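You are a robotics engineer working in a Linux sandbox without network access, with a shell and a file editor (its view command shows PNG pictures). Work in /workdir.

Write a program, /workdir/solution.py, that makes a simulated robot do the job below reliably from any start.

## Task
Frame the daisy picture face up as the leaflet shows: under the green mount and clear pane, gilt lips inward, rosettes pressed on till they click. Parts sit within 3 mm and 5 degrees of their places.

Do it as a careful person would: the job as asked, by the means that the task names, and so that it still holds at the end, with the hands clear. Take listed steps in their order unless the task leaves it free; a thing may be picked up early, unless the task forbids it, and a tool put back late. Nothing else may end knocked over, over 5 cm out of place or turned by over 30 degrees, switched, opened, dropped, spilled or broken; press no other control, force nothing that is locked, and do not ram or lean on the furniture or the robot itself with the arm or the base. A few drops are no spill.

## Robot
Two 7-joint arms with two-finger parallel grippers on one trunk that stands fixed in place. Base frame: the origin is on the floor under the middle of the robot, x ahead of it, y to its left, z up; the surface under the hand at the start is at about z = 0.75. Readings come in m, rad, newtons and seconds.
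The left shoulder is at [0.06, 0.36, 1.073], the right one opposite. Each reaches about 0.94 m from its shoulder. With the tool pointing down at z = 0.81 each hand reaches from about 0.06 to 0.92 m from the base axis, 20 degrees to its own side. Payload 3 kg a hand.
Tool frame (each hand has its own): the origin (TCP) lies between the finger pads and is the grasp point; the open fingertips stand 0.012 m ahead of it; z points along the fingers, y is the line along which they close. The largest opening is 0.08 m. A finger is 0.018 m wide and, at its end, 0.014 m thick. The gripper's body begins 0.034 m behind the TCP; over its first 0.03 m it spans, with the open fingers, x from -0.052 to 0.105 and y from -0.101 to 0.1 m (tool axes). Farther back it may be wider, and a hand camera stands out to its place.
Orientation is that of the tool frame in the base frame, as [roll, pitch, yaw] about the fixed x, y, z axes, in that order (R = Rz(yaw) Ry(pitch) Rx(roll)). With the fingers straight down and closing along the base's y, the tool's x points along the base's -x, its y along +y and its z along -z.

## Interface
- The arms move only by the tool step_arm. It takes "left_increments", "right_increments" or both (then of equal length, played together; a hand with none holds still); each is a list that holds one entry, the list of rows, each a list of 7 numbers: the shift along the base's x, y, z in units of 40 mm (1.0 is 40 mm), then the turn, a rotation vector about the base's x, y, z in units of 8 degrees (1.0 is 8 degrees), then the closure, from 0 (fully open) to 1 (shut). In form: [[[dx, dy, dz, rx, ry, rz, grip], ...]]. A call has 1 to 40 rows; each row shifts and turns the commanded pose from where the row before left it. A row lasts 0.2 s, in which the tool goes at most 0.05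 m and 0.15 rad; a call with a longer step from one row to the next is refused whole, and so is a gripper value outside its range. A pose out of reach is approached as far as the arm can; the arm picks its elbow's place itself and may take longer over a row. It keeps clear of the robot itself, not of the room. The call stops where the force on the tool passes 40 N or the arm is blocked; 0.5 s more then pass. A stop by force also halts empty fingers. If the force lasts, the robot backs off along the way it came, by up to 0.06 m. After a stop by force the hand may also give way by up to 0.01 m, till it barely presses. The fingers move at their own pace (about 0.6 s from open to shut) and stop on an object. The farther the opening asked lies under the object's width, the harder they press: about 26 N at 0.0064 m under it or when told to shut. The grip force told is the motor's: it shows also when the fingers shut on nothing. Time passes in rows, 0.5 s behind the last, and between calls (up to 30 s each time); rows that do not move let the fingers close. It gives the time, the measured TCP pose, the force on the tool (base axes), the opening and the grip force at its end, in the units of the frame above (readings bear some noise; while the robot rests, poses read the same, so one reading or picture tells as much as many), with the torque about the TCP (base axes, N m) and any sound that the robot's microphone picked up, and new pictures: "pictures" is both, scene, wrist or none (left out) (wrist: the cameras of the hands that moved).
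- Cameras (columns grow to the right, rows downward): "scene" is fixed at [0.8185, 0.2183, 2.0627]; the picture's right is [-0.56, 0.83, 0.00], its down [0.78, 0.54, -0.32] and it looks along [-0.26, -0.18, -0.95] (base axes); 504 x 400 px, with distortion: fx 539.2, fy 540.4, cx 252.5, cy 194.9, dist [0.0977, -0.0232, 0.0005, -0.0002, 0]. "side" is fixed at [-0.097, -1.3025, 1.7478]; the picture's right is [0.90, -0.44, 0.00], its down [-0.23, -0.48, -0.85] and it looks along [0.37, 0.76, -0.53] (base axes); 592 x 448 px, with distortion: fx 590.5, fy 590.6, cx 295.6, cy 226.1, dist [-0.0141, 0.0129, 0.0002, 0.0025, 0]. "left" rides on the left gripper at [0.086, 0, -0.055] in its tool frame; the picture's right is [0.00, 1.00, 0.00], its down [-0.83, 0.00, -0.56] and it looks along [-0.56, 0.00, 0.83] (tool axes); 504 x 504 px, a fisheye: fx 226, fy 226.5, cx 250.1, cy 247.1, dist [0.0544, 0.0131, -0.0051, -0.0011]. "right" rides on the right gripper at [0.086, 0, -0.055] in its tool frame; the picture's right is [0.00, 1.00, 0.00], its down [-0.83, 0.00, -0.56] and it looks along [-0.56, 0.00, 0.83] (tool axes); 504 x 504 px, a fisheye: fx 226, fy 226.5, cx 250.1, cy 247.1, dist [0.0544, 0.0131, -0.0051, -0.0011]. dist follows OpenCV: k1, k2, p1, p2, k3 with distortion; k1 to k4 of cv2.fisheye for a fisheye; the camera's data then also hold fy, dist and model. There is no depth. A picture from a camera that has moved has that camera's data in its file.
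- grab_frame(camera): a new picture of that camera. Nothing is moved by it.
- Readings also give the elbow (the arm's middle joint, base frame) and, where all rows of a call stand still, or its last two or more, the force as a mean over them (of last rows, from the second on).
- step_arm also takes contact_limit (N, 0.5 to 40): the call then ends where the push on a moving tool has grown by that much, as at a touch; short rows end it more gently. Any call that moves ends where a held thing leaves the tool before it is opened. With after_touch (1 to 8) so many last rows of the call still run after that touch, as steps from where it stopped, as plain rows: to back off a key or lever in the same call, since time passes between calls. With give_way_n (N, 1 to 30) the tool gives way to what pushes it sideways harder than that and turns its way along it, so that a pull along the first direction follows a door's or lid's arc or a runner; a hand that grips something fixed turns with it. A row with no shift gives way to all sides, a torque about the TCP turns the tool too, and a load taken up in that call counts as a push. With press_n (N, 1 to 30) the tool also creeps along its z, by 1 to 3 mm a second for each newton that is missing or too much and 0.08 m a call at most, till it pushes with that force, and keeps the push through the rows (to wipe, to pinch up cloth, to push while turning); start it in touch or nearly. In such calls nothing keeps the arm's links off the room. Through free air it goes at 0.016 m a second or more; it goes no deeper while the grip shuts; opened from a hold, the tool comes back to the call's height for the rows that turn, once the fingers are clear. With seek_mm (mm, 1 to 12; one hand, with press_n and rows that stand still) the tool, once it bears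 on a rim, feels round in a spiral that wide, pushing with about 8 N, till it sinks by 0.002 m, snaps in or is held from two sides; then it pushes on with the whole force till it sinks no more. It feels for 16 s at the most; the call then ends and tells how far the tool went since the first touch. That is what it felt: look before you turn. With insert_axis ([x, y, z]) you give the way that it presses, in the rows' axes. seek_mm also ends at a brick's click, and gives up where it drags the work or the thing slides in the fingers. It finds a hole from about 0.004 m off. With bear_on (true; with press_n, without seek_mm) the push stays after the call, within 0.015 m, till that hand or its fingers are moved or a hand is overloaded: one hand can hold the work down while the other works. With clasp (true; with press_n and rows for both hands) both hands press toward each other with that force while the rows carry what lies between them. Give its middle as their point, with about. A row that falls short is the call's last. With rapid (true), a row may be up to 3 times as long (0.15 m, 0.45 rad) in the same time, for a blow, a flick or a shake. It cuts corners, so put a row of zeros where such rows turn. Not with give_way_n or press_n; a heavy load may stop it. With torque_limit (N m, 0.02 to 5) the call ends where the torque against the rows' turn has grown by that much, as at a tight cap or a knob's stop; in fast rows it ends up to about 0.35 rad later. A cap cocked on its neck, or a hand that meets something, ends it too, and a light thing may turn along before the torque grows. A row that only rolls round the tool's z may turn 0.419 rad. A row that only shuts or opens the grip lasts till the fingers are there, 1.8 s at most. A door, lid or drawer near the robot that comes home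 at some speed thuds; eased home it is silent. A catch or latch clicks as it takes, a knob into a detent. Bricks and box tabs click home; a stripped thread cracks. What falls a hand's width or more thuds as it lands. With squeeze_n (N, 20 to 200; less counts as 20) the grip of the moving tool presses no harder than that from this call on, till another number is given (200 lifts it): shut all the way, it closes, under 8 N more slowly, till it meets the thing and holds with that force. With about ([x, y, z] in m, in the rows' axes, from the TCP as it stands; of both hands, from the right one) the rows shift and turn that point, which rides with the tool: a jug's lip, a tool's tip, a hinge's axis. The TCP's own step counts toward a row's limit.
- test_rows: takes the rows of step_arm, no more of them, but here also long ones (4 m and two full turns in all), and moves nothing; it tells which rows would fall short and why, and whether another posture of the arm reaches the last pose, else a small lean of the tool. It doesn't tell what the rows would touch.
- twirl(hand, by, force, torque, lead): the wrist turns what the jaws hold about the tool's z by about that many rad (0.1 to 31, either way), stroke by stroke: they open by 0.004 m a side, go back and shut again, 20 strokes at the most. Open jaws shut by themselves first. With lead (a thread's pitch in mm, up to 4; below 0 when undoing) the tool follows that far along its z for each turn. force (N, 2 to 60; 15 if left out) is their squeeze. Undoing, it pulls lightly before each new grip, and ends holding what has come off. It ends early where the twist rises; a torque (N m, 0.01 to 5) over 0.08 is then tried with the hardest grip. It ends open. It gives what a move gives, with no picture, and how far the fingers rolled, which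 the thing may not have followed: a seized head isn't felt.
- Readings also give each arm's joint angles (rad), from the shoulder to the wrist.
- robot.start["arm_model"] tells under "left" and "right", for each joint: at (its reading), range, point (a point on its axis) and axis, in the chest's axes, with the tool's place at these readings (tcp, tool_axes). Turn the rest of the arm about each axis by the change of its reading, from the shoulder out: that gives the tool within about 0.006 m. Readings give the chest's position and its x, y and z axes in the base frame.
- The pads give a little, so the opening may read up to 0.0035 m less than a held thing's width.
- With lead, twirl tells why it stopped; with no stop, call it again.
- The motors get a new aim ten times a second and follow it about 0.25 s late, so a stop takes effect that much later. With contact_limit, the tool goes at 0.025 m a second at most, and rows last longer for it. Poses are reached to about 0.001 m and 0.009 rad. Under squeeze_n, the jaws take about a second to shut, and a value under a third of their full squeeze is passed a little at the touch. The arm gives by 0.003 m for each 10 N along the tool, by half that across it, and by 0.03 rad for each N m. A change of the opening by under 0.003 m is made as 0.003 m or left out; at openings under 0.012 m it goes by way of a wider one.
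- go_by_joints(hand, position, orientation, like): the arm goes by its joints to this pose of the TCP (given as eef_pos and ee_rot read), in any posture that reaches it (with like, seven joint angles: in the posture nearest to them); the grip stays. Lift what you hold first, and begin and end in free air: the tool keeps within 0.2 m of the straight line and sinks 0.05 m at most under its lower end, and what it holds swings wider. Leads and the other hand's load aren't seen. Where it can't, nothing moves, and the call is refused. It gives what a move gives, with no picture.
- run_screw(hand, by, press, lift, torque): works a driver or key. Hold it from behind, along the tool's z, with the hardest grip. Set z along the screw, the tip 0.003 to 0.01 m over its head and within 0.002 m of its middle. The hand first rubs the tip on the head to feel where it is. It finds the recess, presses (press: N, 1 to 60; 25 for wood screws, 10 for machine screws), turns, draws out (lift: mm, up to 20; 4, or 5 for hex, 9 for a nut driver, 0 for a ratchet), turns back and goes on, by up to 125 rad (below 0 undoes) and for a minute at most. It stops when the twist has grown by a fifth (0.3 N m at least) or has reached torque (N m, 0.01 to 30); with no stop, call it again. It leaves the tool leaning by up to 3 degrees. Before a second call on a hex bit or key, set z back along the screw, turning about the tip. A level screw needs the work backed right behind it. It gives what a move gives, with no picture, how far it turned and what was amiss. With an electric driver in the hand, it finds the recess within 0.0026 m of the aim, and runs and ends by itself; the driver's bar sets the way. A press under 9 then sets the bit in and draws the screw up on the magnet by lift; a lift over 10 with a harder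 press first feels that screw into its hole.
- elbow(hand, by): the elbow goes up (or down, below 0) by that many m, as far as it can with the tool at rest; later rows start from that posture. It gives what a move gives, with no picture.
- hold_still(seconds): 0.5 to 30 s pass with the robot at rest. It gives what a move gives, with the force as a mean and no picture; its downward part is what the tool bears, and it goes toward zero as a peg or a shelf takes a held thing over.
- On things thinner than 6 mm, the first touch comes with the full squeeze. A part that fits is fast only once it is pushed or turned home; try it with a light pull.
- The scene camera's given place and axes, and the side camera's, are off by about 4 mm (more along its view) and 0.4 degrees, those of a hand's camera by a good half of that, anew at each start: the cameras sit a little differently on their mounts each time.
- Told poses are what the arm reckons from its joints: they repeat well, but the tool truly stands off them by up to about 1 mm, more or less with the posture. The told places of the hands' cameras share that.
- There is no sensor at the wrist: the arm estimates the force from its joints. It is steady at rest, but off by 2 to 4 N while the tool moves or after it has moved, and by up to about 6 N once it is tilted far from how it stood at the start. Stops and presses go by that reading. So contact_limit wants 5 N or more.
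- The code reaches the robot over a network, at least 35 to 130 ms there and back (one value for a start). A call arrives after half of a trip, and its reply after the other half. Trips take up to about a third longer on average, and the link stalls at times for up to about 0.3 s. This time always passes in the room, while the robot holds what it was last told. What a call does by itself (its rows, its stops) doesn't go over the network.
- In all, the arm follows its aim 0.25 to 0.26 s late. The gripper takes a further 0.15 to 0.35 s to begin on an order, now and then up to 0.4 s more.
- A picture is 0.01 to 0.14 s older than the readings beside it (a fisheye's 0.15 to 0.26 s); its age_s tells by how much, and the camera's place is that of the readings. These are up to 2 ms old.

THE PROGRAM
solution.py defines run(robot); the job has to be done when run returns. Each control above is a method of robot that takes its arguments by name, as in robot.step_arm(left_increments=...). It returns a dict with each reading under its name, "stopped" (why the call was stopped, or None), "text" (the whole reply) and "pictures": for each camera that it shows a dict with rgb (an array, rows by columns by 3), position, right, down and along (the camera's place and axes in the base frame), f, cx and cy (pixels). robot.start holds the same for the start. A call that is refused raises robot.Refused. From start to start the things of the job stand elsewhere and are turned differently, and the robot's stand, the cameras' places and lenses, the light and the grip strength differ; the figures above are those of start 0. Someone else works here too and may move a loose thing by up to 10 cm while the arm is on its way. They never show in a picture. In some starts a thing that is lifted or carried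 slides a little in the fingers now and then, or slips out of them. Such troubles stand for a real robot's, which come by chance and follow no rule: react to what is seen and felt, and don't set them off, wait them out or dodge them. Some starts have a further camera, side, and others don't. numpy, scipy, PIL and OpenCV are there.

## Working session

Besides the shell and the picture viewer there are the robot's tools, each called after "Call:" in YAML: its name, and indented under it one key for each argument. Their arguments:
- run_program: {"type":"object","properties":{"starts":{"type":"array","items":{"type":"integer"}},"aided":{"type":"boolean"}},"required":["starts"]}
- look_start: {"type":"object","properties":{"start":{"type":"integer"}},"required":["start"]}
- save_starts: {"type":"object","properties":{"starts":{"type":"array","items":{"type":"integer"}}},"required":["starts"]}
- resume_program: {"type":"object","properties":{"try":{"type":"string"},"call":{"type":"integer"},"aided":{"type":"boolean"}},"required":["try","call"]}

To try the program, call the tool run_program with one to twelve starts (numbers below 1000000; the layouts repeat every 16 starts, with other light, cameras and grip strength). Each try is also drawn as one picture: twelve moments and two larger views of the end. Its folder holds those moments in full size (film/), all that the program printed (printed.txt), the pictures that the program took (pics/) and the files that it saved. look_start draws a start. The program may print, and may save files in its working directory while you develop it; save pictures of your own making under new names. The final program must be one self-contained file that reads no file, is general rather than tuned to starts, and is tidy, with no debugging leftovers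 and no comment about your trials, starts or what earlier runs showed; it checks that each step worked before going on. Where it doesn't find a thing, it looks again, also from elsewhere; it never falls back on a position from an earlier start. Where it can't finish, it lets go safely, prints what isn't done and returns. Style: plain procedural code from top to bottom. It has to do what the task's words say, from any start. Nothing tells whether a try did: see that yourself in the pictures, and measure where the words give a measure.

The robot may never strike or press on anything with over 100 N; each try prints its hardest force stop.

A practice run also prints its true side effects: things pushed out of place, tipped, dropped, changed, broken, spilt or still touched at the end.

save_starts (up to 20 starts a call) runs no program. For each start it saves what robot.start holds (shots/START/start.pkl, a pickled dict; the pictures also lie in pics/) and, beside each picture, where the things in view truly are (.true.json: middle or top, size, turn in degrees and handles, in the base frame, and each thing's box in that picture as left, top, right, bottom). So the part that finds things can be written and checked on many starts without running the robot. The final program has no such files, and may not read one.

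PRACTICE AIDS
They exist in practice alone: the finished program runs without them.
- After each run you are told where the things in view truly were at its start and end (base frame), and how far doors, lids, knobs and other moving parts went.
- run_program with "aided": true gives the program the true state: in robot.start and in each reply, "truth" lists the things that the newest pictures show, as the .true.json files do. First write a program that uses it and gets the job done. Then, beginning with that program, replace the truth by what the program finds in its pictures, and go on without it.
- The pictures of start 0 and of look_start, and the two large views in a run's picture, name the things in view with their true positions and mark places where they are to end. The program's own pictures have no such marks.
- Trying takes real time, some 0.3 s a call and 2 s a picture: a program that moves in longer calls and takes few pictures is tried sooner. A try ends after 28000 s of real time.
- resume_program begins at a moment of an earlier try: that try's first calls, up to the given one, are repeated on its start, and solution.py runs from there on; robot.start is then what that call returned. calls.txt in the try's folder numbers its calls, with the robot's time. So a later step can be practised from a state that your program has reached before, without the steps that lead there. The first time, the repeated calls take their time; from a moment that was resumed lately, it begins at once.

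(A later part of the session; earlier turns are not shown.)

```bash
cd /workdir && cat src/e_sheets.py
```

```text
# ---------------------------------------------------------------- the sheets
# A sheet's edges are named by the turn from the frame's axes to axes whose y points out through that edge.
# What the hand holds is given as the pose, in the tool's axes, of the sheet's middle with the held edge's axes.

CLEAR_HEIGHT, BITE, STEEPEST = RACK + 0.012, 0.018, 57


def half_sizes(edge):
    """Half of a sheet's size along an edge and across it."""
    return SHEET[:2] / 2 if edge % 180 == 0 else SHEET[1::-1] / 2


def lowest_corner(middle, axes, edge):
    return middle[2] - np.abs(axes[2, :2]) @ half_sizes(edge)


def over_pocket(held, edge, x, y, z, slope, skew=0.0):
    """The hand's pose when the leading corner of the held sheet is so far from its place in the pocket."""
    (along, across), pocket = half_sizes(edge), turned(frame_yaw() + edge)
    axes = pocket @ turned(skew, 0, slope)
    corner = state['frame'][0] + pocket @ [along + x, y - across - PLAY, state['laid'] * SHEET[2] + z]
    return hand_for(held, corner + axes @ [-along, across, 0], axes)


def way_to_pocket(hand, held, edge, position, attitude):
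    """Waypoints that bring the lifted sheet over the frame, and only there turn it to its slope."""
    goal, goal_attitude = over_pocket(held, edge, 0, 0.025, PEG + 0.008, SLOPE)
    start_attitude, goal_attitude = unwound(hand, position, attitude), unwound(hand, goal, goal_attitude)
    middle, goal_middle = position + tool_axes(attitude) @ held[0], goal + tool_axes(goal_attitude) @ held[0]
    way = []
    for share in np.linspace(0, 1, 7):
        attitude = start_attitude + share * (goal_attitude - start_attitude)
        axes = tool_axes(attitude)
        rise = level(CLEAR_HEIGHT) - lowest_corner(goal_middle, axes @ held[1], edge) if share else middle[2] - goal_middle[2]
        way.append((goal_middle + max(rise, 0) * UP - axes @ held[0], attitude))
    return way + [(goal, goal_attitude)]


def under_sheet(held, edge, slope):
    """The hand's pose and opening when its lower finger bears the raised edge of a sheet that stands in the pocket."""
    across, pocket, fallen = half_sizes(edge)[1], turned(frame_yaw() + edge), 39 - slope
    grip, facing = -held[0] @ held[1][:, 0], np.sign(-held[1][0, 0])
    axes, opening = pocket @ tool_axes((0, 0, 0.3 * fallen - 46)), min(WIDE, 0.024 + 0.004 * fallen)
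    foot = np.array([grip, 0.0005 - across - PLAY, state['laid'] * SHEET[2]])
    point = state['frame'][0] + pocket @ (foot + 2 * across * turned(0, 0, slope)[:, 1])
    return point - axes @ [0, opening / 2, 0.0003 * fallen - 0.004], attitude_from(axes * (facing, facing, 1)), opening


def stand_in_pocket(hand, held, edge):
    """Stands the held sheet's lower edge in the pocket's far end, one corner first; tells whether nothing was in the way."""
    def pose(x, y, z, skew):
        return over_pocket(held, edge, x, y, z, SLOPE, skew)

    move(hand, pose(-0.004, 0.02, 0.012, -4), step=0.008)
    if not comes_down(hand, pose(-0.004, 0.013, 0.0035, -4), 0.003):
        return False
    settle(hand, *pose(-0.004, 0.013, 0.0035, -4))
    move(hand, pose(-0.004, 0.0025, 0.0035, -4), pose(0.002, 0.0025, 0.0035, -4), pose(0.002, 0.0025, 0.0035, 0),
         pose(0, 0.0015, 0.003, 0), pose(0, 0, 0.0015, 0), step=0.002, turn=1)
    return True


def let_down(hand, held, edge):
    """Lowers the raised edge of the sheet that stands in the pocket on one finger, and draws that finger out."""
    set_opening(hand, 0.012)
    over_pins = min(0.004, 0.2 * abs(held[0] @ held[1][:, 0]))
    last = np.degrees((0.0205 + over_pins) / (2 * half_sizes(edge)[1]))
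    move(hand, *[under_sheet(held, edge, slope) for slope in np.linspace(39, last, 17)], step=0.02)
    outward = turned(frame_yaw() + edge)[:, 1]
    shift(hand, 0.012 * outward, step=0.001)
    shift(hand, 0.06 * UP - 0.01 * outward)
    move(hand, (from_frame([0, 0, 0.09]) + 0.03 * outward, (attitude_of(hand)[0], 0, 0)))


def take_from_rack(middle, axes):
    """Lifts a sheet out of its slot by the middle of its top edge and leans it back; gives how it is held."""
    top, attitude = middle - axes[:, 1] * SHEET[1] / 2 + SHEET[1] * UP, (frame_yaw(), 0, 0)
    set_opening('left', 0.034)
    travel('left', top + (TIP + 0.01) * UP, frame_yaw())
    settle('left', top + (TIP + 0.01) * UP, attitude)
    if not comes_down('left', (top - 0.012 * UP, attitude), 0.005):
        raise Setback('the fingers met something over the sheet')
    set_opening('left', 0)
    check_sheet_held('left')
    position, hand_axes = tool('left')
    held = hand_axes.T @ [*(top - position)[:2] * (1, 0), top[2] - position[2] - SHEET[1] / 2], DOWN @ turned(0, 0, 90)
    lifted = position + (level(CLEAR_HEIGHT) + SHEET[1] - top[2]) * UP
    move('left', (lifted, attitude), (lifted, (frame_yaw(), 0, -22)), step=0.008, turn=4)
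    return held


def check_sheet_held(hand):
    if not 0.0006 < width_held(hand) < 0.004:
        raise Setback('the fingers did not shut on the sheet')


def scoop(middle, axes, edge, offset, facing, angle, bite):
    """A way to take a fallen sheet by an edge with fingers that stand steeper than the sheet by an angle.

    The lower finger raises the edge till the sheet has swung into line with the fingers, which then shut.
    """
    across, hand_axes = half_sizes(edge)[1], axes @ tool_axes((0, 0, angle - 90))
    attitude, foot = attitude_from(hand_axes * (facing, facing, 1)), middle + axes @ [offset, -across, 0]

    def bearing(share, opening, short=0.0):
        rim = foot + (2 * across - 0.002) * axes @ turned(0, 0, share * angle)[:, 1]
        return rim + hand_axes @ [0, short - opening / 2, np.interp(share, (0.5, 1), (bite, BITE)) - TIP], attitude, opening

    swing = [bearing(share, min(WIDE, 0.012 + 0.002 * (1 - share) * angle)) for share in np.linspace(0, 1, 7)]
    own = (tool_axes((0, 0, -90)) * (facing, facing, 1)).T
    held = own @ [-offset, BITE - TIP - across, 0], own
    hung, shut = tool_axes(attitude), bearing(1, SHEET[2])
    rise = max(level(CLEAR_HEIGHT) - lowest_corner(shut[0] + hung @ held[0], hung @ own, edge), 0.005)
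    beside, _, opening = bearing(0, swing[0][2], 0.006)
    drawn_back = beside - 0.05 * hand_axes[:, 2]
    approach = [(point, attitude, opening) for point in (np.array([*drawn_back[:2], level(0.29)]), drawn_back, beside)]
    return {'held': held, 'approach': approach, 'swing': swing + [(shut[0] + rise * UP, attitude, SHEET[2])]}


def passes(way, others):
    """Whether the hand stays clear of some bodies along waypoints (position, attitude, opening)."""
    for start, end in zip(way, way[1:]):
        for share in np.linspace(1, 0, int(np.linalg.norm(end[0] - start[0]) / 0.02) + 2):
            position, axes = start[0] + share * (end[0] - start[0]), tool_axes(end[1] if share > 0.5 else start[1])
            jaws = fingers_at(SHAPE['jaw'], position, axes, end[2])
            if not (clear_of(jaws, others, 0.001) and clear_of([(SHAPE['hand'], position, axes)], others, 0.006)):
                return False
    return True


def around_sheets():
    return fixtures() + [back(), board(), (SHAPE['pins'], *state['frame'])] + waiting_sheets()


def scoops(middle, axes, sure=True):
    """The scoops for which the hand has room, least askew first, each with a hand and the pocket's edge to go to.

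    A steep finger pushes a sheet away, so a scoop is sure only if the finger lies flat enough or the sheet is stopped.
    """
    room = around_sheets()
    options = [(edge, share * half_sizes(edge)[0], facing, angle, bite) for edge in (0, 90, 180, 270) for facing in (1, -1)
               for share in (0, 0.3, -0.3, 0.6, -0.6, 0.85, -0.85) for angle in range(0, 66, 6) for bite in (BITE, 0.012, 0.007)]
    stopped = {edge: slides_to(middle, axes, middle, -0.005 * (axes @ turned(edge))[:, 1] * (1, 1, 0), 0.0005) is None
               for edge in (0, 90, 180, 270)}
    for edge, *option in sorted(options, key=lambda option: option[3] + 300 * abs(option[1]) - 2500 * option[4]):
        plan = scoop(middle, axes @ turned(edge), edge, *option)
        position, attitude, _ = plan['swing'][0]
        plan['grasp'] = {'position': position, 'yaw': attitude[0]}
        steep = abs(tool_axes(attitude)[2, 1]) < np.cos(np.radians(STEEPEST)) and not stopped[edge]
        if (sure and steep) or tool_axes(attitude)[2, 2] > -0.3:
            continue
        if not (passes(plan['approach'][::-1], room) and passes(plan['swing'], room)):
            continue
        for hand, goal in (('left', 0), ('right', 90), ('left', 90), ('right', 180)):
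            fitting = (edge - goal) % (360 if state['laid'] == 0 else 180) == 0
            if fitting and not times_failed(hand, plan['grasp']):
                onward = [(*pose, SHEET[2]) for pose in way_to_pocket(hand, plan['held'], goal, *plan['swing'][-1][:2])]
                onward += [under_sheet(plan['held'], goal, slope) for slope in (39, 22, 7)]
                wrist = max(abs(wrist_turn(hand, point, turn[0])) for point, turn, _ in (onward[0], onward[-1]))
                if wrist < 140 and passes(plan['swing'][-1:] + onward[:-1], room):
                    plan['option'] = [edge, *np.round(option, 3).tolist(), steep, stopped[edge]]  # DEV
                    yield dict(plan, hand=hand, edge=goal, way=plan['approach'] + plan['swing'] + onward)


def take_fallen(plan):
    hand, measured_in = plan['hand'], state['frame'][0]
    call_on(hand)
    offset = state['frame'][0] - measured_in
    high, near, beside, *swing, lifted = ((position + offset, *rest) for position, *rest in plan['approach'] + plan['swing'])
    move(hand, high)
    move(hand, (near[0] + 0.02 * UP, *near[1:]), step=0.02)
    move(hand, near, beside, step=0.005, contact_limit=9)
    if np.linalg.norm(tool(hand)[0] - beside[0]) > 0.003:
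        move(hand, near, high, step=0.02)
        raise Setback('the fingers met something beside the fallen sheet')
    move(hand, swing[0], step=0.002)
    move(hand, *swing[1:], step=0.002)
    if 'tell' in globals(): tell('swung', hand)  # DEV
    set_opening(hand, 0)
    note('  swung', mm(width_held(hand)))  # DEV
    move(hand, lifted[:2], step=0.004)
    check_sheet_held(hand)


def bring_to_pocket(hand, held, edge):
    move(hand, *way_to_pocket(hand, held, edge, tool(hand)[0], attitude_of(hand)), step=0.02, turn=4)
    for _ in range(3):
        held = look_at_held_sheet(hand, held, edge)
        if stand_in_pocket(hand, held, edge):
            break
        move(hand, over_pocket(held, edge, 0, 0.025, PEG + 0.008, SLOPE), step=0.008)
    let_down(hand, held, edge)


def slides_to(middle, axes, spot, by, inset):
    """The pose in which a sheet ends when it is pressed at a spot and slid along, or None if it would catch on something."""
    steps, pressed = int(np.linalg.norm(by) / 0.002) + 1, spot - middle
    for step in range(steps):
        middle = middle + by / steps
        (middle, axes), lifted = resting(middle, axes, 0.9 * pressed, inset)
        if lifted > (0.001 + 0.003 * np.hypot(*axes[:2, 2]) if step else 0.004):
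            return None
    return resting(middle, axes, np.zeros(3), inset)[0]


def in_pocket(middle, axes, slack=0.003):
    square = abs(wrapped(heading(axes[:, 0]) - frame_yaw())) < 2.5
    return square and np.linalg.norm(to_frame(middle) - [0, 0, (state['laid'] + 0.5) * SHEET[2]]) < slack


def lies_flat():
    """Feels on both sides whether the sheet is down in the pocket."""
    top = (state['laid'] + 1) * SHEET[2]
    felt = [feel_height('left', from_frame([x, y, top]), frame_yaw()) for x, y in ((0.052, -0.02), (-0.052, 0.02))]
    return np.abs(felt).max() < 0.0014 and np.mean(felt) > -0.001


def low_edge(middle, axes):
    """A spot for the fingertips by a sheet's lowest edge, and the way out through that edge."""
    edge = max((0, 90, 180, 270), key=lambda edge: -(axes @ turned(edge))[2, 1] * half_sizes(edge)[1])
    outward = (axes @ turned(edge))[:, 1]
    return middle + (half_sizes(edge)[1] - 0.01) * outward, outward


def slidings(middle, axes, path, opening):
    """The ways in which a hand has room to slide a sheet by its lowest edge."""
    spot, outward = low_edge(middle, axes)
    for hand, yaw in ((hand, heading(outward) + turn) for hand in HANDS for turn in (180, 0)):
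        way = [(spot + step + (TIP + 0.006) * UP, (yaw, 0, 0), opening) for step in (0.2 * UP, 0 * UP, path[-1])]
        grasp = {'position': spot + path[-1], 'yaw': yaw}
        if (abs(wrist_turn(hand, spot, yaw)) < 150 and not times_failed(hand, grasp) and passes(way, around_sheets())
                and clear_of([(SHAPE['hand'], way[1][0], tool_axes(way[1][1]))], [next_sheet(middle, axes)], 0.004)):
            yield {'hand': hand, 'way': way, 'grasp': grasp, 'slide': (spot, path, yaw, opening)}


def pushes_home(middle, axes):
    """Ways to slide a sheet that lies on the frame into the pocket, wiggling its corners into their notches."""
    (spot, outward), by = low_edge(middle, axes), (state['frame'][0] - middle) * (1, 1, 0)
    end = slides_to(middle, axes, spot, by, 0.004) if np.linalg.norm(by) < 0.08 else None
    if end is not None and in_pocket(*end):
        wiggle = [(-0.005, 0.0025), (-0.003, -0.0025)] if by @ outward > 0.006 else []
        yield from slidings(middle, axes, [by + turned(heading(outward)) @ [*off, 0] for off in wiggle + [(0.002, 0)]], 0)


def nudges(middle, axes):
    """Ways to slide a fallen sheet to where it can be scooped up or pushed home."""
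    for distance in (0.015, 0.03, 0.05, 0.07):
        for direction in (180, 90, -90, 135, -135, 0, 45, -45):
            by = distance * turned(heading(axes[:, 0]) + direction)[:, 0]
            end = slides_to(middle, axes, low_edge(middle, axes)[0], by, 0.0015)
            if end is None or to_frame(end[0])[0] < min(-0.08, to_frame(middle)[0]):
                continue
            toward_rack = by @ state['frame'][1][:, 1] > 0.005
            onto_others = toward_rack and reaches_into(edge_points([next_sheet(*end)]), waiting_sheets(), 0.003)
            if not onto_others and (any(pushes_home(*end)) or any(scoops(*end))):
                yield from slidings(middle, axes, [by], 0.04)


def first_feasible(plans):
    """The first of some plans that the arm can follow; it is not tried a second time."""
    for plan in islice(plans, 25):
        if arm_follows(plan['hand'], plan['way']):
            state['failed'].append((plan['hand'], plan['grasp']))
            return plan
    return None


def recover_sheet():
    """Brings a sheet that has fallen into the pocket, unless it lies there already."""
    for _ in range(5):
        pose = find_fallen_sheet()
        if pose is None or (in_pocket(*pose, 0.007) and lies_flat()):
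            return
        park('left')
        plan = (first_feasible(pushes_home(*pose)) or first_feasible(scoops(*pose)) or first_feasible(nudges(*pose))
                or first_feasible(scoops(*pose, sure=False)))
        if plan is None:
            raise Setback('there is no way to take the fallen sheet')
        note('  plan', plan['hand'], *([mm(plan['slide'][1]), round(plan['slide'][2]), plan['slide'][3]] if 'slide' in plan else [plan['edge'], plan['option'], np.round(plan['swing'][0][1])]))  # DEV
        if 'slide' not in plan:
            take_fallen(plan)
            bring_to_pocket(plan['hand'], plan['held'], plan['edge'])
            return
        slide(plan['hand'], *plan['slide'])
        check_frame()
    raise Setback('the fallen sheet does not slide to where it can be taken')


def check_sheet_laid():
    """Feels that the sheet lies flat in the pocket and sees that it is not turned out of the notches."""
    call_on('left')
    name, top = SHEETS[state['laid']][0], (state['laid'] + 1) * SHEET[2]
    if not lies_flat():
        raise Setback(f'the {name} does not lie flat in the pocket')
    set_opening('left', WIDE)
    view, middle = look_from('left', from_frame([0.02, 0, 0.09]), frame_yaw()), from_frame([0, 0, top - SHEET[2] / 2])
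    for yaw in frame_yaw() + np.array([6, -6]):
        sheet = next_sheet(middle, turned(yaw))
        (_, axes), share = fit([view], [sheet], fixtures() + [back()], (0.001, 0.001, FIRM, FIRM, FIRM, 1), (5, 3, 2))
        note('  twist', '%.1f %.2f' % (heading(axes[:, 0]) - frame_yaw(), share))  # DEV
        if share > 0.75 and not in_pocket(middle, axes):
            raise Setback(f'the {name} lies askew in the pocket')
    if name == 'picture' and not shows_daisies(view):
        raise Setback('the picture does not lie face up')
    return view


def put_in_sheet():
    call_on('left')
    pose = find_racked_sheet(SHEETS[state['laid']][1])
    if pose is None:
        recover_sheet()
    else:
        bring_to_pocket('left', take_from_rack(*pose), 0)
    view = check_sheet_laid()
    state['laid'] += 1
    follow_frame(view, [])
```

```bash
cd /workdir && ls runs/061_start147 runs/061_start147/film runs/061_start147/pics | head -150; cat runs/061_start147/calls.txt | head -150
```

```text
runs/061_start147:
000_find_frame.pkl
001_find_frame.pkl
002_find_frame.pkl
003_find_frame.pkl
004_find_frame.pkl
005_find_frame.pkl
006_find_frame.pkl
007_find_frame.pkl
008_find_racked_sheet.pkl
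009_look_at_held_sheet.pkl
010_check_sheet_laid.pkl
011_find_racked_sheet.pkl
012_check_frame.pkl
013_check_frame.pkl
014_find_racked_sheet.pkl
015_find_racked_sheet.pkl
016_find_racked_sheet.pkl
017_find_fallen_sheet.pkl
018_find_fallen_sheet.pkl
019_find_fallen_sheet.pkl
020_check_frame.pkl
021_check_frame.pkl
022_find_racked_sheet.pkl
023_find_racked_sheet.pkl
024_find_racked_sheet.pkl
025_find_fallen_sheet.pkl
026_find_fallen_sheet.pkl
027_find_fallen_sheet.pkl
028_check_frame.pkl
029_check_frame.pkl
030_find_racked_sheet.pkl
031_find_racked_sheet.pkl
032_find_racked_sheet.pkl
033_find_fallen_sheet.pkl
034_find_fallen_sheet.pkl
035_find_fallen_sheet.pkl
036_check_frame.pkl
037_check_frame.pkl
038_find_racked_sheet.pkl
039_find_racked_sheet.pkl
040_find_racked_sheet.pkl
041_find_fallen_sheet.pkl
042_find_fallen_sheet.pkl
043_find_fallen_sheet.pkl
044_check_frame.pkl
045_check_frame.pkl
046_find_racked_sheet.pkl
047_find_racked_sheet.pkl
048_find_racked_sheet.pkl
049_find_fallen_sheet.pkl
050_find_fallen_sheet.pkl
051_find_fallen_sheet.pkl
052_check_frame.pkl
053_check_frame.pkl
054_find_racked_sheet.pkl
055_find_racked_sheet.pkl
056_find_racked_sheet.pkl
057_find_fallen_sheet.pkl
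058_find_fallen_sheet.pkl
059_find_fallen_sheet.pkl
060_check_frame.pkl
061_check_frame.pkl
062_find_racked_sheet.pkl
063_find_racked_sheet.pkl
064_find_racked_sheet.pkl
065_find_fallen_sheet.pkl
066_find_fallen_sheet.pkl
067_find_fallen_sheet.pkl
068_check_frame.pkl
069_check_frame.pkl
070_find_racked_sheet.pkl
071_find_racked_sheet.pkl
072_find_racked_sheet.pkl
073_find_fallen_sheet.pkl
074_find_fallen_sheet.pkl
075_find_fallen_sheet.pkl
076_check_frame.pkl
077_check_frame.pkl
078_find_racked_sheet.pkl
079_find_racked_sheet.pkl
080_find_racked_sheet.pkl
081_find_fallen_sheet.pkl
082_find_fallen_sheet.pkl
083_find_fallen_sheet.pkl
084_check_frame.pkl
085_check_frame.pkl
086_find_racked_sheet.pkl
087_find_racked_sheet.pkl
088_find_racked_sheet.pkl
089_find_fallen_sheet.pkl
090_find_fallen_sheet.pkl
091_find_fallen_sheet.pkl
092_check_frame.pkl
093_check_frame.pkl
094_find_racked_sheet.pkl
095_find_racked_sheet.pkl
096_find_racked_sheet.pkl
097_find_fallen_sheet.pkl
098_find_fallen_sheet.pkl
099_find_fallen_sheet.pkl
100_check_frame.pkl
101_check_frame.pkl
102_find_racked_sheet.pkl
103_find_racked_sheet.pkl
104_find_racked_sheet.pkl
105_find_fallen_sheet.pkl
106_find_fallen_sheet.pkl
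107_find_fallen_sheet.pkl
calls.txt
film
film.png
log.txt
pics
printed.txt
solution.py

runs/061_start147/film:
00_0s.png
01_27s.png
02_65s.png
03_92s.png
04_129s.png
05_165s.png
06_237s.png
07_300s.png
08_379s.png
09_498s.png
10_708s.png
11_854s.png

runs/061_start147/pics:
000_left.json
000_left.png
000_right.json
000_right.png
000_scene.json
000_scene.png
000_side.json
000_side.png
005_right.json
005_right.png
008_right.json
008_right.png
012_right.json
012_right.png
016_right.json
016_right.png
028_left.json
028_left.png
1 3.3 s step_arm
2 4.5 s step_arm
3 5.8 s hold_still
4 5.9 s grab_frame
5 8.7 s step_arm
6 9.8 s hold_still
7 9.9 s grab_frame
8 13.7 s step_arm
9 14.8 s hold_still
10 14.9 s grab_frame
11 18.7 s step_arm
12 19.8 s hold_still
13 19.9 s grab_frame
14 21.7 s step_arm
15 23.1 s step_arm
16 27.3 s step_arm
17 28.5 s step_arm
18 35.5 s step_arm
19 37.1 s go_by_joints
20 41.0 s step_arm
21 42.1 s hold_still
22 42.2 s grab_frame
23 45.8 s step_arm
24 46.9 s hold_still
25 47.1 s grab_frame
26 51.1 s step_arm
27 52.2 s hold_still
28 52.3 s grab_frame
29 56.2 s step_arm
30 57.3 s hold_still
31 57.4 s grab_frame
32 59.0 s step_arm
33 60.4 s step_arm
34 65.0 s step_arm
35 66.2 s step_arm
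36 68.0 s step_arm
37 75.0 s step_arm
38 76.1 s hold_still
39 76.2 s grab_frame
40 78.0 s step_arm
41 79.6 s step_arm
42 80.4 s step_arm
43 81.2 s step_arm
44 83.2 s step_arm
45 84.4 s step_arm
46 87.2 s step_arm
47 92.4 s step_arm
48 95.6 s step_arm
49 96.7 s hold_still
50 96.8 s grab_frame
51 101.8 s step_arm
52 102.8 s step_arm
53 104.4 s step_arm
54 105.2 s step_arm
55 106.1 s step_arm
56 110.5 s step_arm
57 111.7 s step_arm
58 115.7 s step_arm
59 118.7 s step_arm
60 119.7 s step_arm
61 121.4 s step_arm
62 122.8 s step_arm
63 124.3 s step_arm
64 128.7 s step_arm
65 129.9 s step_arm
66 132.0 s step_arm
67 136.7 s step_arm
68 137.9 s step_arm
69 139.5 s step_arm
70 141.1 s step_arm
71 142.2 s hold_still
72 142.3 s grab_frame
73 145.9 s step_arm
74 147.0 s hold_still
75 147.1 s grab_frame
76 148.6 s step_arm
77 150.2 s step_arm
78 152.2 s step_arm
79 153.4 s step_arm
80 156.2 s step_arm
81 157.4 s step_arm
82 160.2 s step_arm
83 164.2 s step_arm
84 165.2 s hold_still
85 165.4 s grab_frame
86 167.1 s step_arm
87 168.2 s hold_still
88 168.3 s grab_frame
89 171.4 s step_arm
90 172.5 s hold_still
91 172.6 s grab_frame
92 174.5 s step_arm
93 175.6 s hold_still
94 175.7 s grab_frame
95 177.6 s step_arm
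96 178.7 s hold_still
97 178.8 s grab_frame
98 180.9 s step_arm
99 182.0 s hold_still
100 182.1 s grab_frame
101 184.1 s step_arm
102 185.2 s hold_still
103 185.3 s grab_frame
104 187.3 s step_arm
105 188.4 s hold_still
106 188.6 s grab_frame
107 199.7 s step_arm
108 202.2 s test_rows
109 207.9 s step_arm
110 211.3 s step_arm
111 215.0 s step_arm
112 216.2 s step_arm
113 224.9 s step_arm
114 226.7 s step_arm
115 227.8 s step_arm
116 230.7 s step_arm
117 236.8 s step_arm
118 240.7 s step_arm
119 241.8 s hold_still
120 242.0 s grab_frame
121 243.9 s step_arm
122 245.0 s hold_still
123 245.1 s grab_frame
124 248.2 s step_arm
125 249.3 s hold_still
126 249.4 s grab_frame
127 251.3 s step_arm
128 252.4 s hold_still
129 252.5 s grab_frame
130 254.4 s step_arm
131 255.5 s hold_still
132 255.6 s grab_frame
133 257.7 s step_arm
134 258.8 s hold_still
135 258.9 s grab_frame
136 260.9 s step_arm
137 262.0 s hold_still
138 262.1 s grab_frame
139 264.7 s step_arm
140 265.8 s hold_still
141 265.9 s grab_frame
142 277.6 s step_arm
143 279.6 s test_rows
144 284.3 s step_arm
145 287.7 s step_arm
146 291.3 s step_arm
147 292.5 s step_arm
148 300.1 s step_arm
149 301.1 s step_arm
150 303.9 s step_arm
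```

```bash
cd /workdir && cat src/a_head.py src/b_motion.py
```

```text
"""Frames the daisy picture as the leaflet shows.

The picture, the mount and the pane go into the frame's back, the long and then the short rails go
onto their pins with the gilt lips inward, and the four rosettes are pressed on till they click.

Lengths are in metres and angles in degrees. A pose is a pair (position, rotation matrix). The frame's
own axes have their origin in the middle of the back's plate, x toward the leaflet and y toward the rack.
"""
from itertools import chain, islice, product

import cv2
import numpy as np
from scipy.optimize import least_squares, linprog
from scipy.spatial.transform import Rotation

# The robot.
HANDS = ('left', 'right')
SHOULDER = {'left': np.array([0.06, 0.36]), 'right': np.array([0.06, -0.36])}
SIDE = {'left': 1, 'right': -1}
DOWN = np.diag([-1.0, 1.0, -1.0])
UP = np.array([0.0, 0.0, 1.0])
TIP = 0.012
NEAREST, AT_EASE, FARTHEST = 0.27, 0.31, 0.785
WIDE, HANDS_APART = 0.08, 0.05
UPRIGHT_ARM = [-0.5, -0.46, 0.0, 2.6, 0.0, 1.0, -0.5]

# The kit. Heights count from the top of the back's plate.
TABLE, BOARD, PIN, BLOCK, PEG, RACK = -0.018, -0.006, 0.007, 0.014, 0.020, 0.027
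BOARD_MIDDLE, BOARD_HALF = np.array([0.09, 0.0]), np.array([0.26, 0.33])
SHEET = np.array([0.128, 0.168, 0.002])
PLAY, BAND, SLOPE = 0.001, 0.014, 42
SHEETS = (('picture', 0.197), ('mount', 0.258), ('pane', 0.297))
SIZE = {'long rail': np.array([0.155, 0.022, 0.014]), 'short rail': np.array([0.115, 0.022, 0.014]),
        'rosette': np.array([0.029, 0.029, 0.012])}
SEATS = {'long rail': [(0.069, 0, 0.007, 90), (-0.069, 0, 0.007, -90)],
         'short rail': [(0, 0.089, 0.007, 180), (0, -0.089, 0.007, 0)],
         'rosette': [(x, y, 0.021, 0) for x in (0.07, -0.07) for y in (0.09, -0.09)]}
# The rolls about its length in which a rail comes to rest: how much higher its middle then lies, and how rare that is.
POSTURES = {0: (0.0, 0.0), -43: (0.0005, 0.03), 180: (0.0, 0.03), 80: (0.003, 0.08), -90: (0.004, 0.08)}

MOST_STEPS, MOST_SETBACKS = 120, 12

# What is known of the robot and the room while the program runs.
state = {}


class Setback(Exception):
    """A step did not work out."""


def turned(yaw, pitch=0.0, roll=0.0):
    return Rotation.from_euler('ZYX', [yaw, pitch, roll], degrees=True).as_matrix()


def heading(vector):
    return np.degrees(np.arctan2(vector[1], vector[0]))


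def wrapped(angle):
    return (angle + 180) % 360 - 180


def lean(part):
    return np.degrees(np.arccos(np.clip(part['R'][2, 2], -1, 1)))


def from_frame(point):
    origin, axes = state['frame']
    return origin + np.asarray(point, float) @ axes.T


def to_frame(point):
    origin, axes = state['frame']
    return (np.asarray(point, float) - origin) @ axes


def frame_yaw():
    return heading(state['frame'][1][:, 0])


def level(height):
    return state['frame'][0][2] + height


def past_rim(point, inset=0.0):
    """The way from the board's outline out to a point, in the frame's axes; none for a point over the board."""
    offset = to_frame(point)[:2] - BOARD_MIDDLE
    return offset - np.clip(offset, inset - BOARD_HALF, BOARD_HALF - inset)


def at_seat(kind, seat):
    return {'kind': kind, 'p': from_frame(seat[:3]), 'R': turned(frame_yaw() + seat[3])}


def seated():
    """The rails and rosettes that are in their places."""
    return [at_seat(kind, seat) for kind, seats in SEATS.items() for seat in seats if seat not in state['free'][kind]]
# ---------------------------------------------------------------- moving the arms
# A hand's attitude is (yaw, pitch, roll) counted from fingers straight down, camera toward the robot.

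def tool(hand):
    reading = state['reading']
    return np.array(reading[hand + '_eef_pos']), Rotation.from_euler('xyz', reading[hand + '_ee_rot']).as_matrix()


def other_hand(hand):
    return 'left' if hand == 'right' else 'right'


def tool_axes(attitude):
    return turned(*attitude) @ DOWN


def wrist_turn(hand, position, yaw):
    """How far the wrist stands from the middle of its range at this yaw."""
    return wrapped(yaw - heading(position[:2] - SHOULDER[hand]) + 45 * SIDE[hand])


def unwound(hand, position, attitude):
    """The same attitude, with the yaw counted through the wrist's range."""
    middle = heading(position[:2] - SHOULDER[hand]) - 45 * SIDE[hand]
    return np.array([middle + wrist_turn(hand, position, attitude[0]), *attitude[1:]])


def attitude_from(axes):
    return Rotation.from_matrix(axes @ DOWN).as_euler('ZYX', degrees=True)


def attitude_of(hand):
    position, axes = tool(hand)
    return unwound(hand, position, attitude_from(axes))


def hand_for(held, point, axes):
    """The hand's pose that brings what it holds to a pose."""
    hand_axes = axes @ held[1].T
    return point - hand_axes @ held[0], attitude_from(hand_axes)


def within_reach(hand, position, yaw):
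    distance = np.linalg.norm(position[:2] - SHOULDER[hand])
    return NEAREST <= distance <= FARTHEST and abs(wrist_turn(hand, position, yaw)) <= 150


def width_held(hand):
    return state['reading'][hand + '_opening']


def rows_through(hand, way, step, turn):
    """Rows from where the hand is through waypoints (position, attitude) or (position, attitude, opening)."""
    position, attitude, opening = tool(hand)[0], attitude_of(hand), state['opening'][hand]
    rows = []
    for waypoint in way:
        stretch = waypoint[0] - position
        swing = unwound(hand, waypoint[0], waypoint[1]) - attitude
        spread = waypoint[2] - opening if len(waypoint) > 2 else 0.0
        count = int(np.ceil(max(np.linalg.norm(stretch) / step, np.hypot(abs(swing[0]) + abs(swing[2]), swing[1]) / turn, 1)))
        for _ in range(count):
            spin = Rotation.from_matrix(turned(*(attitude + swing / count)) @ turned(*attitude).T)
            position, attitude, opening = position + stretch / count, attitude + swing / count, opening + spread / count
            row = [*(stretch / count / 0.04), *(spin.as_rotvec(degrees=True) / 8), np.clip(1 - opening / WIDE, 0, 1)]
            rows.append([float(value) for value in row])
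    return rows


def play(hand, rows, **options):
    """Runs the rows and tells whether a touch ended them early."""
    for first in range(0, len(rows), 40):
        batch = rows[first:first + 40]
        reading = state['reading'] = state['robot'].step_arm(**{hand + '_increments': [batch]}, **options)
        state['opening'][hand] = WIDE * (1 - batch[-1][6])
        state['clicked'] |= 'snap' in reading['text'] or 'click' in reading['text']
        if reading['stopped']:
            if 'left the tool' in reading['stopped']:
                raise Setback('the part slipped out of the fingers')
            if 'contact_limit' not in options and 'press_n' not in options:
                raise Setback(f"the {hand} hand was stopped: {reading['stopped']}")
            return True
    return False


def move(hand, *way, step=0.04, turn=7.5, **options):
    touched = play(hand, rows_through(hand, way, step, turn), **options)
    if not options and 'out of reach' in state['reading']['text'] and np.linalg.norm(tool(hand)[0] - way[-1][0]) > 0.005:
        raise Setback(f'the {hand} hand did not reach its place')
    return touched


def arm_follows(hand, way):
    verdict = state['robot'].test_rows(**{hand + '_increments': [rows_through(hand, way, 1.0, 60)]})
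    return 'fall short' not in verdict['text']


def shift(hand, by, **options):
    return move(hand, (tool(hand)[0] + by, attitude_of(hand)), **options)


def settle(hand, position, attitude):
    """Takes out what is left of the error after a move."""
    for _ in range(2):
        off = np.abs(tool(hand)[0] - position).max()
        askew = np.abs(wrapped(attitude_of(hand) - attitude)).max()
        if off < 0.0004 and askew < 0.2:
            return
        move(hand, (position, attitude), step=0.005, turn=2)


def comes_down(hand, pose, step):
    """Lowers the hand gently and tells whether nothing was in the way."""
    return any(not move(hand, pose, step=step, contact_limit=7) or tool(hand)[0][2] < pose[0][2] + 0.002 for _ in range(2))


def set_opening(hand, opening):
    if abs(opening - state['opening'][hand]) > 1e-6:
        play(hand, [[0.0] * 6 + [float(np.clip(1 - opening / WIDE, 0, 1))]])


def route(start, start_yaw, goal, goal_yaw, height):
    """Waypoints from one place to another at a height, turning only where the leaflet leaves room."""
    def clear_of_leaflet(point):
        x, y, _ = to_frame(point)
        return np.array([*from_frame([min(x, 0.02), y, 0])[:2], point[2]])

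    above_start, above_goal = np.array([*start[:2], max(height, start[2])]), np.array([*goal[:2], max(height, goal[2])])
    leave, arrive = clear_of_leaflet(above_start), clear_of_leaflet(above_goal)
    way = [(above_start, start_yaw), (leave, start_yaw), (0.75 * leave + 0.25 * arrive, start_yaw),
           (0.25 * leave + 0.75 * arrive, goal_yaw), (arrive, goal_yaw), (above_goal, goal_yaw), (goal, goal_yaw)]
    before = [start] + [point for point, _ in way]
    return [(point, (yaw, 0, 0)) for (point, yaw), last in zip(way, before)
            if np.linalg.norm(point - last) > 1e-6 or point is goal]


def park(hand):
    """Lifts the open hand, takes it out of the way and sets the arm upright; a tightly folded arm first reaches out."""
    if state['parked'][hand]:
        return
    attitude, rest = attitude_of(hand), np.array([0.40, 0.55 * SIDE[hand], 1.05])
    distance = np.linalg.norm(tool(hand)[0][:2] - SHOULDER[hand])
    outward = (tool(hand)[0][:2] - SHOULDER[hand]) / distance
    high = np.array([*(SHOULDER[hand] + outward * np.clip(distance, 0.35, 0.7)), rest[2]])
    for reach in (0, 0.035):
        low = tool(hand)[0] + reach * np.array([*outward, 0.3])
        way = [(low, attitude), (low + max(0.87 - low[2], 0) * UP, attitude), (high, attitude, WIDE), (rest, (0, 0, 0))]
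        play(hand, rows_through(hand, way, 0.045, 7.5))
        if tool(hand)[0][2] > 0.95:
            break
    else:
        raise Setback(f'the {hand} hand does not rise')
    if abs(state['reading'][hand + '_joint angles'][2]) > 0.3 or np.linalg.norm(tool(hand)[0] - rest) > 0.02:
        upright = Rotation.from_matrix(DOWN).as_euler('xyz').tolist()
        state['reading'] = state['robot'].go_by_joints(hand=hand, position=rest.tolist(), orientation=upright, like=UPRIGHT_ARM)
    state['parked'][hand] = True


def untwist():
    """Parks an arm whose shoulder has wound itself toward the end of its range."""
    for hand in HANDS:
        if abs(state['reading'][hand + '_joint angles'][0]) > 1.7:
            park(hand)


def call_on(hand):
    """Gives the board to one hand."""
    park(other_hand(hand))
    state['parked'][hand] = False
    state['frame'] = state['frames'].get(hand, state['frame'])


def travel(hand, goal, yaw):
    """Takes the empty hand to a place over the board, above all that stands on it."""
    call_on(hand)
    start = tool(hand)[0]
    over_sheets = state['laid'] < len(SHEETS) and max(to_frame(start)[1], to_frame(goal)[1]) > 0.06
    move(hand, *route(start, attitude_of(hand)[0], goal, yaw, level(0.22 if over_sheets else 0.07)))


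def feel_height(hand, point, yaw, doubt=0.002):
    """Comes down on a point with shut fingers and tells how much higher its surface lies than expected."""
    set_opening(hand, 0)
    travel(hand, point + (TIP + 0.025) * UP, yaw)
    for limit in (6, 10):
        move(hand, (point + (TIP - 0.006 - doubt) * UP, (yaw, 0, 0)), step=0.0015, contact_limit=limit)
        excess = tool(hand)[0][2] - TIP - point[2]
        if excess < doubt:
            break
    shift(hand, 0.03 * UP, step=0.015)
    return excess


def slide(hand, top, path, yaw, opening, step=0.003):
    """Bears on something with the fingertips and draws it through a path of offsets from there."""
    call_on(hand)
    set_opening(hand, opening)
    travel(hand, top + (TIP + 0.025) * UP, yaw)
    move(hand, (top + (TIP - 0.01) * UP, (yaw, 0, 0)), step=0.0015, contact_limit=5)
    move(hand, *[(tool(hand)[0] + by, (yaw, 0, 0)) for by in [0, 0, 0, *path]], step=step, press_n=5)
    shift(hand, 0.03 * UP, step=0.012)
```

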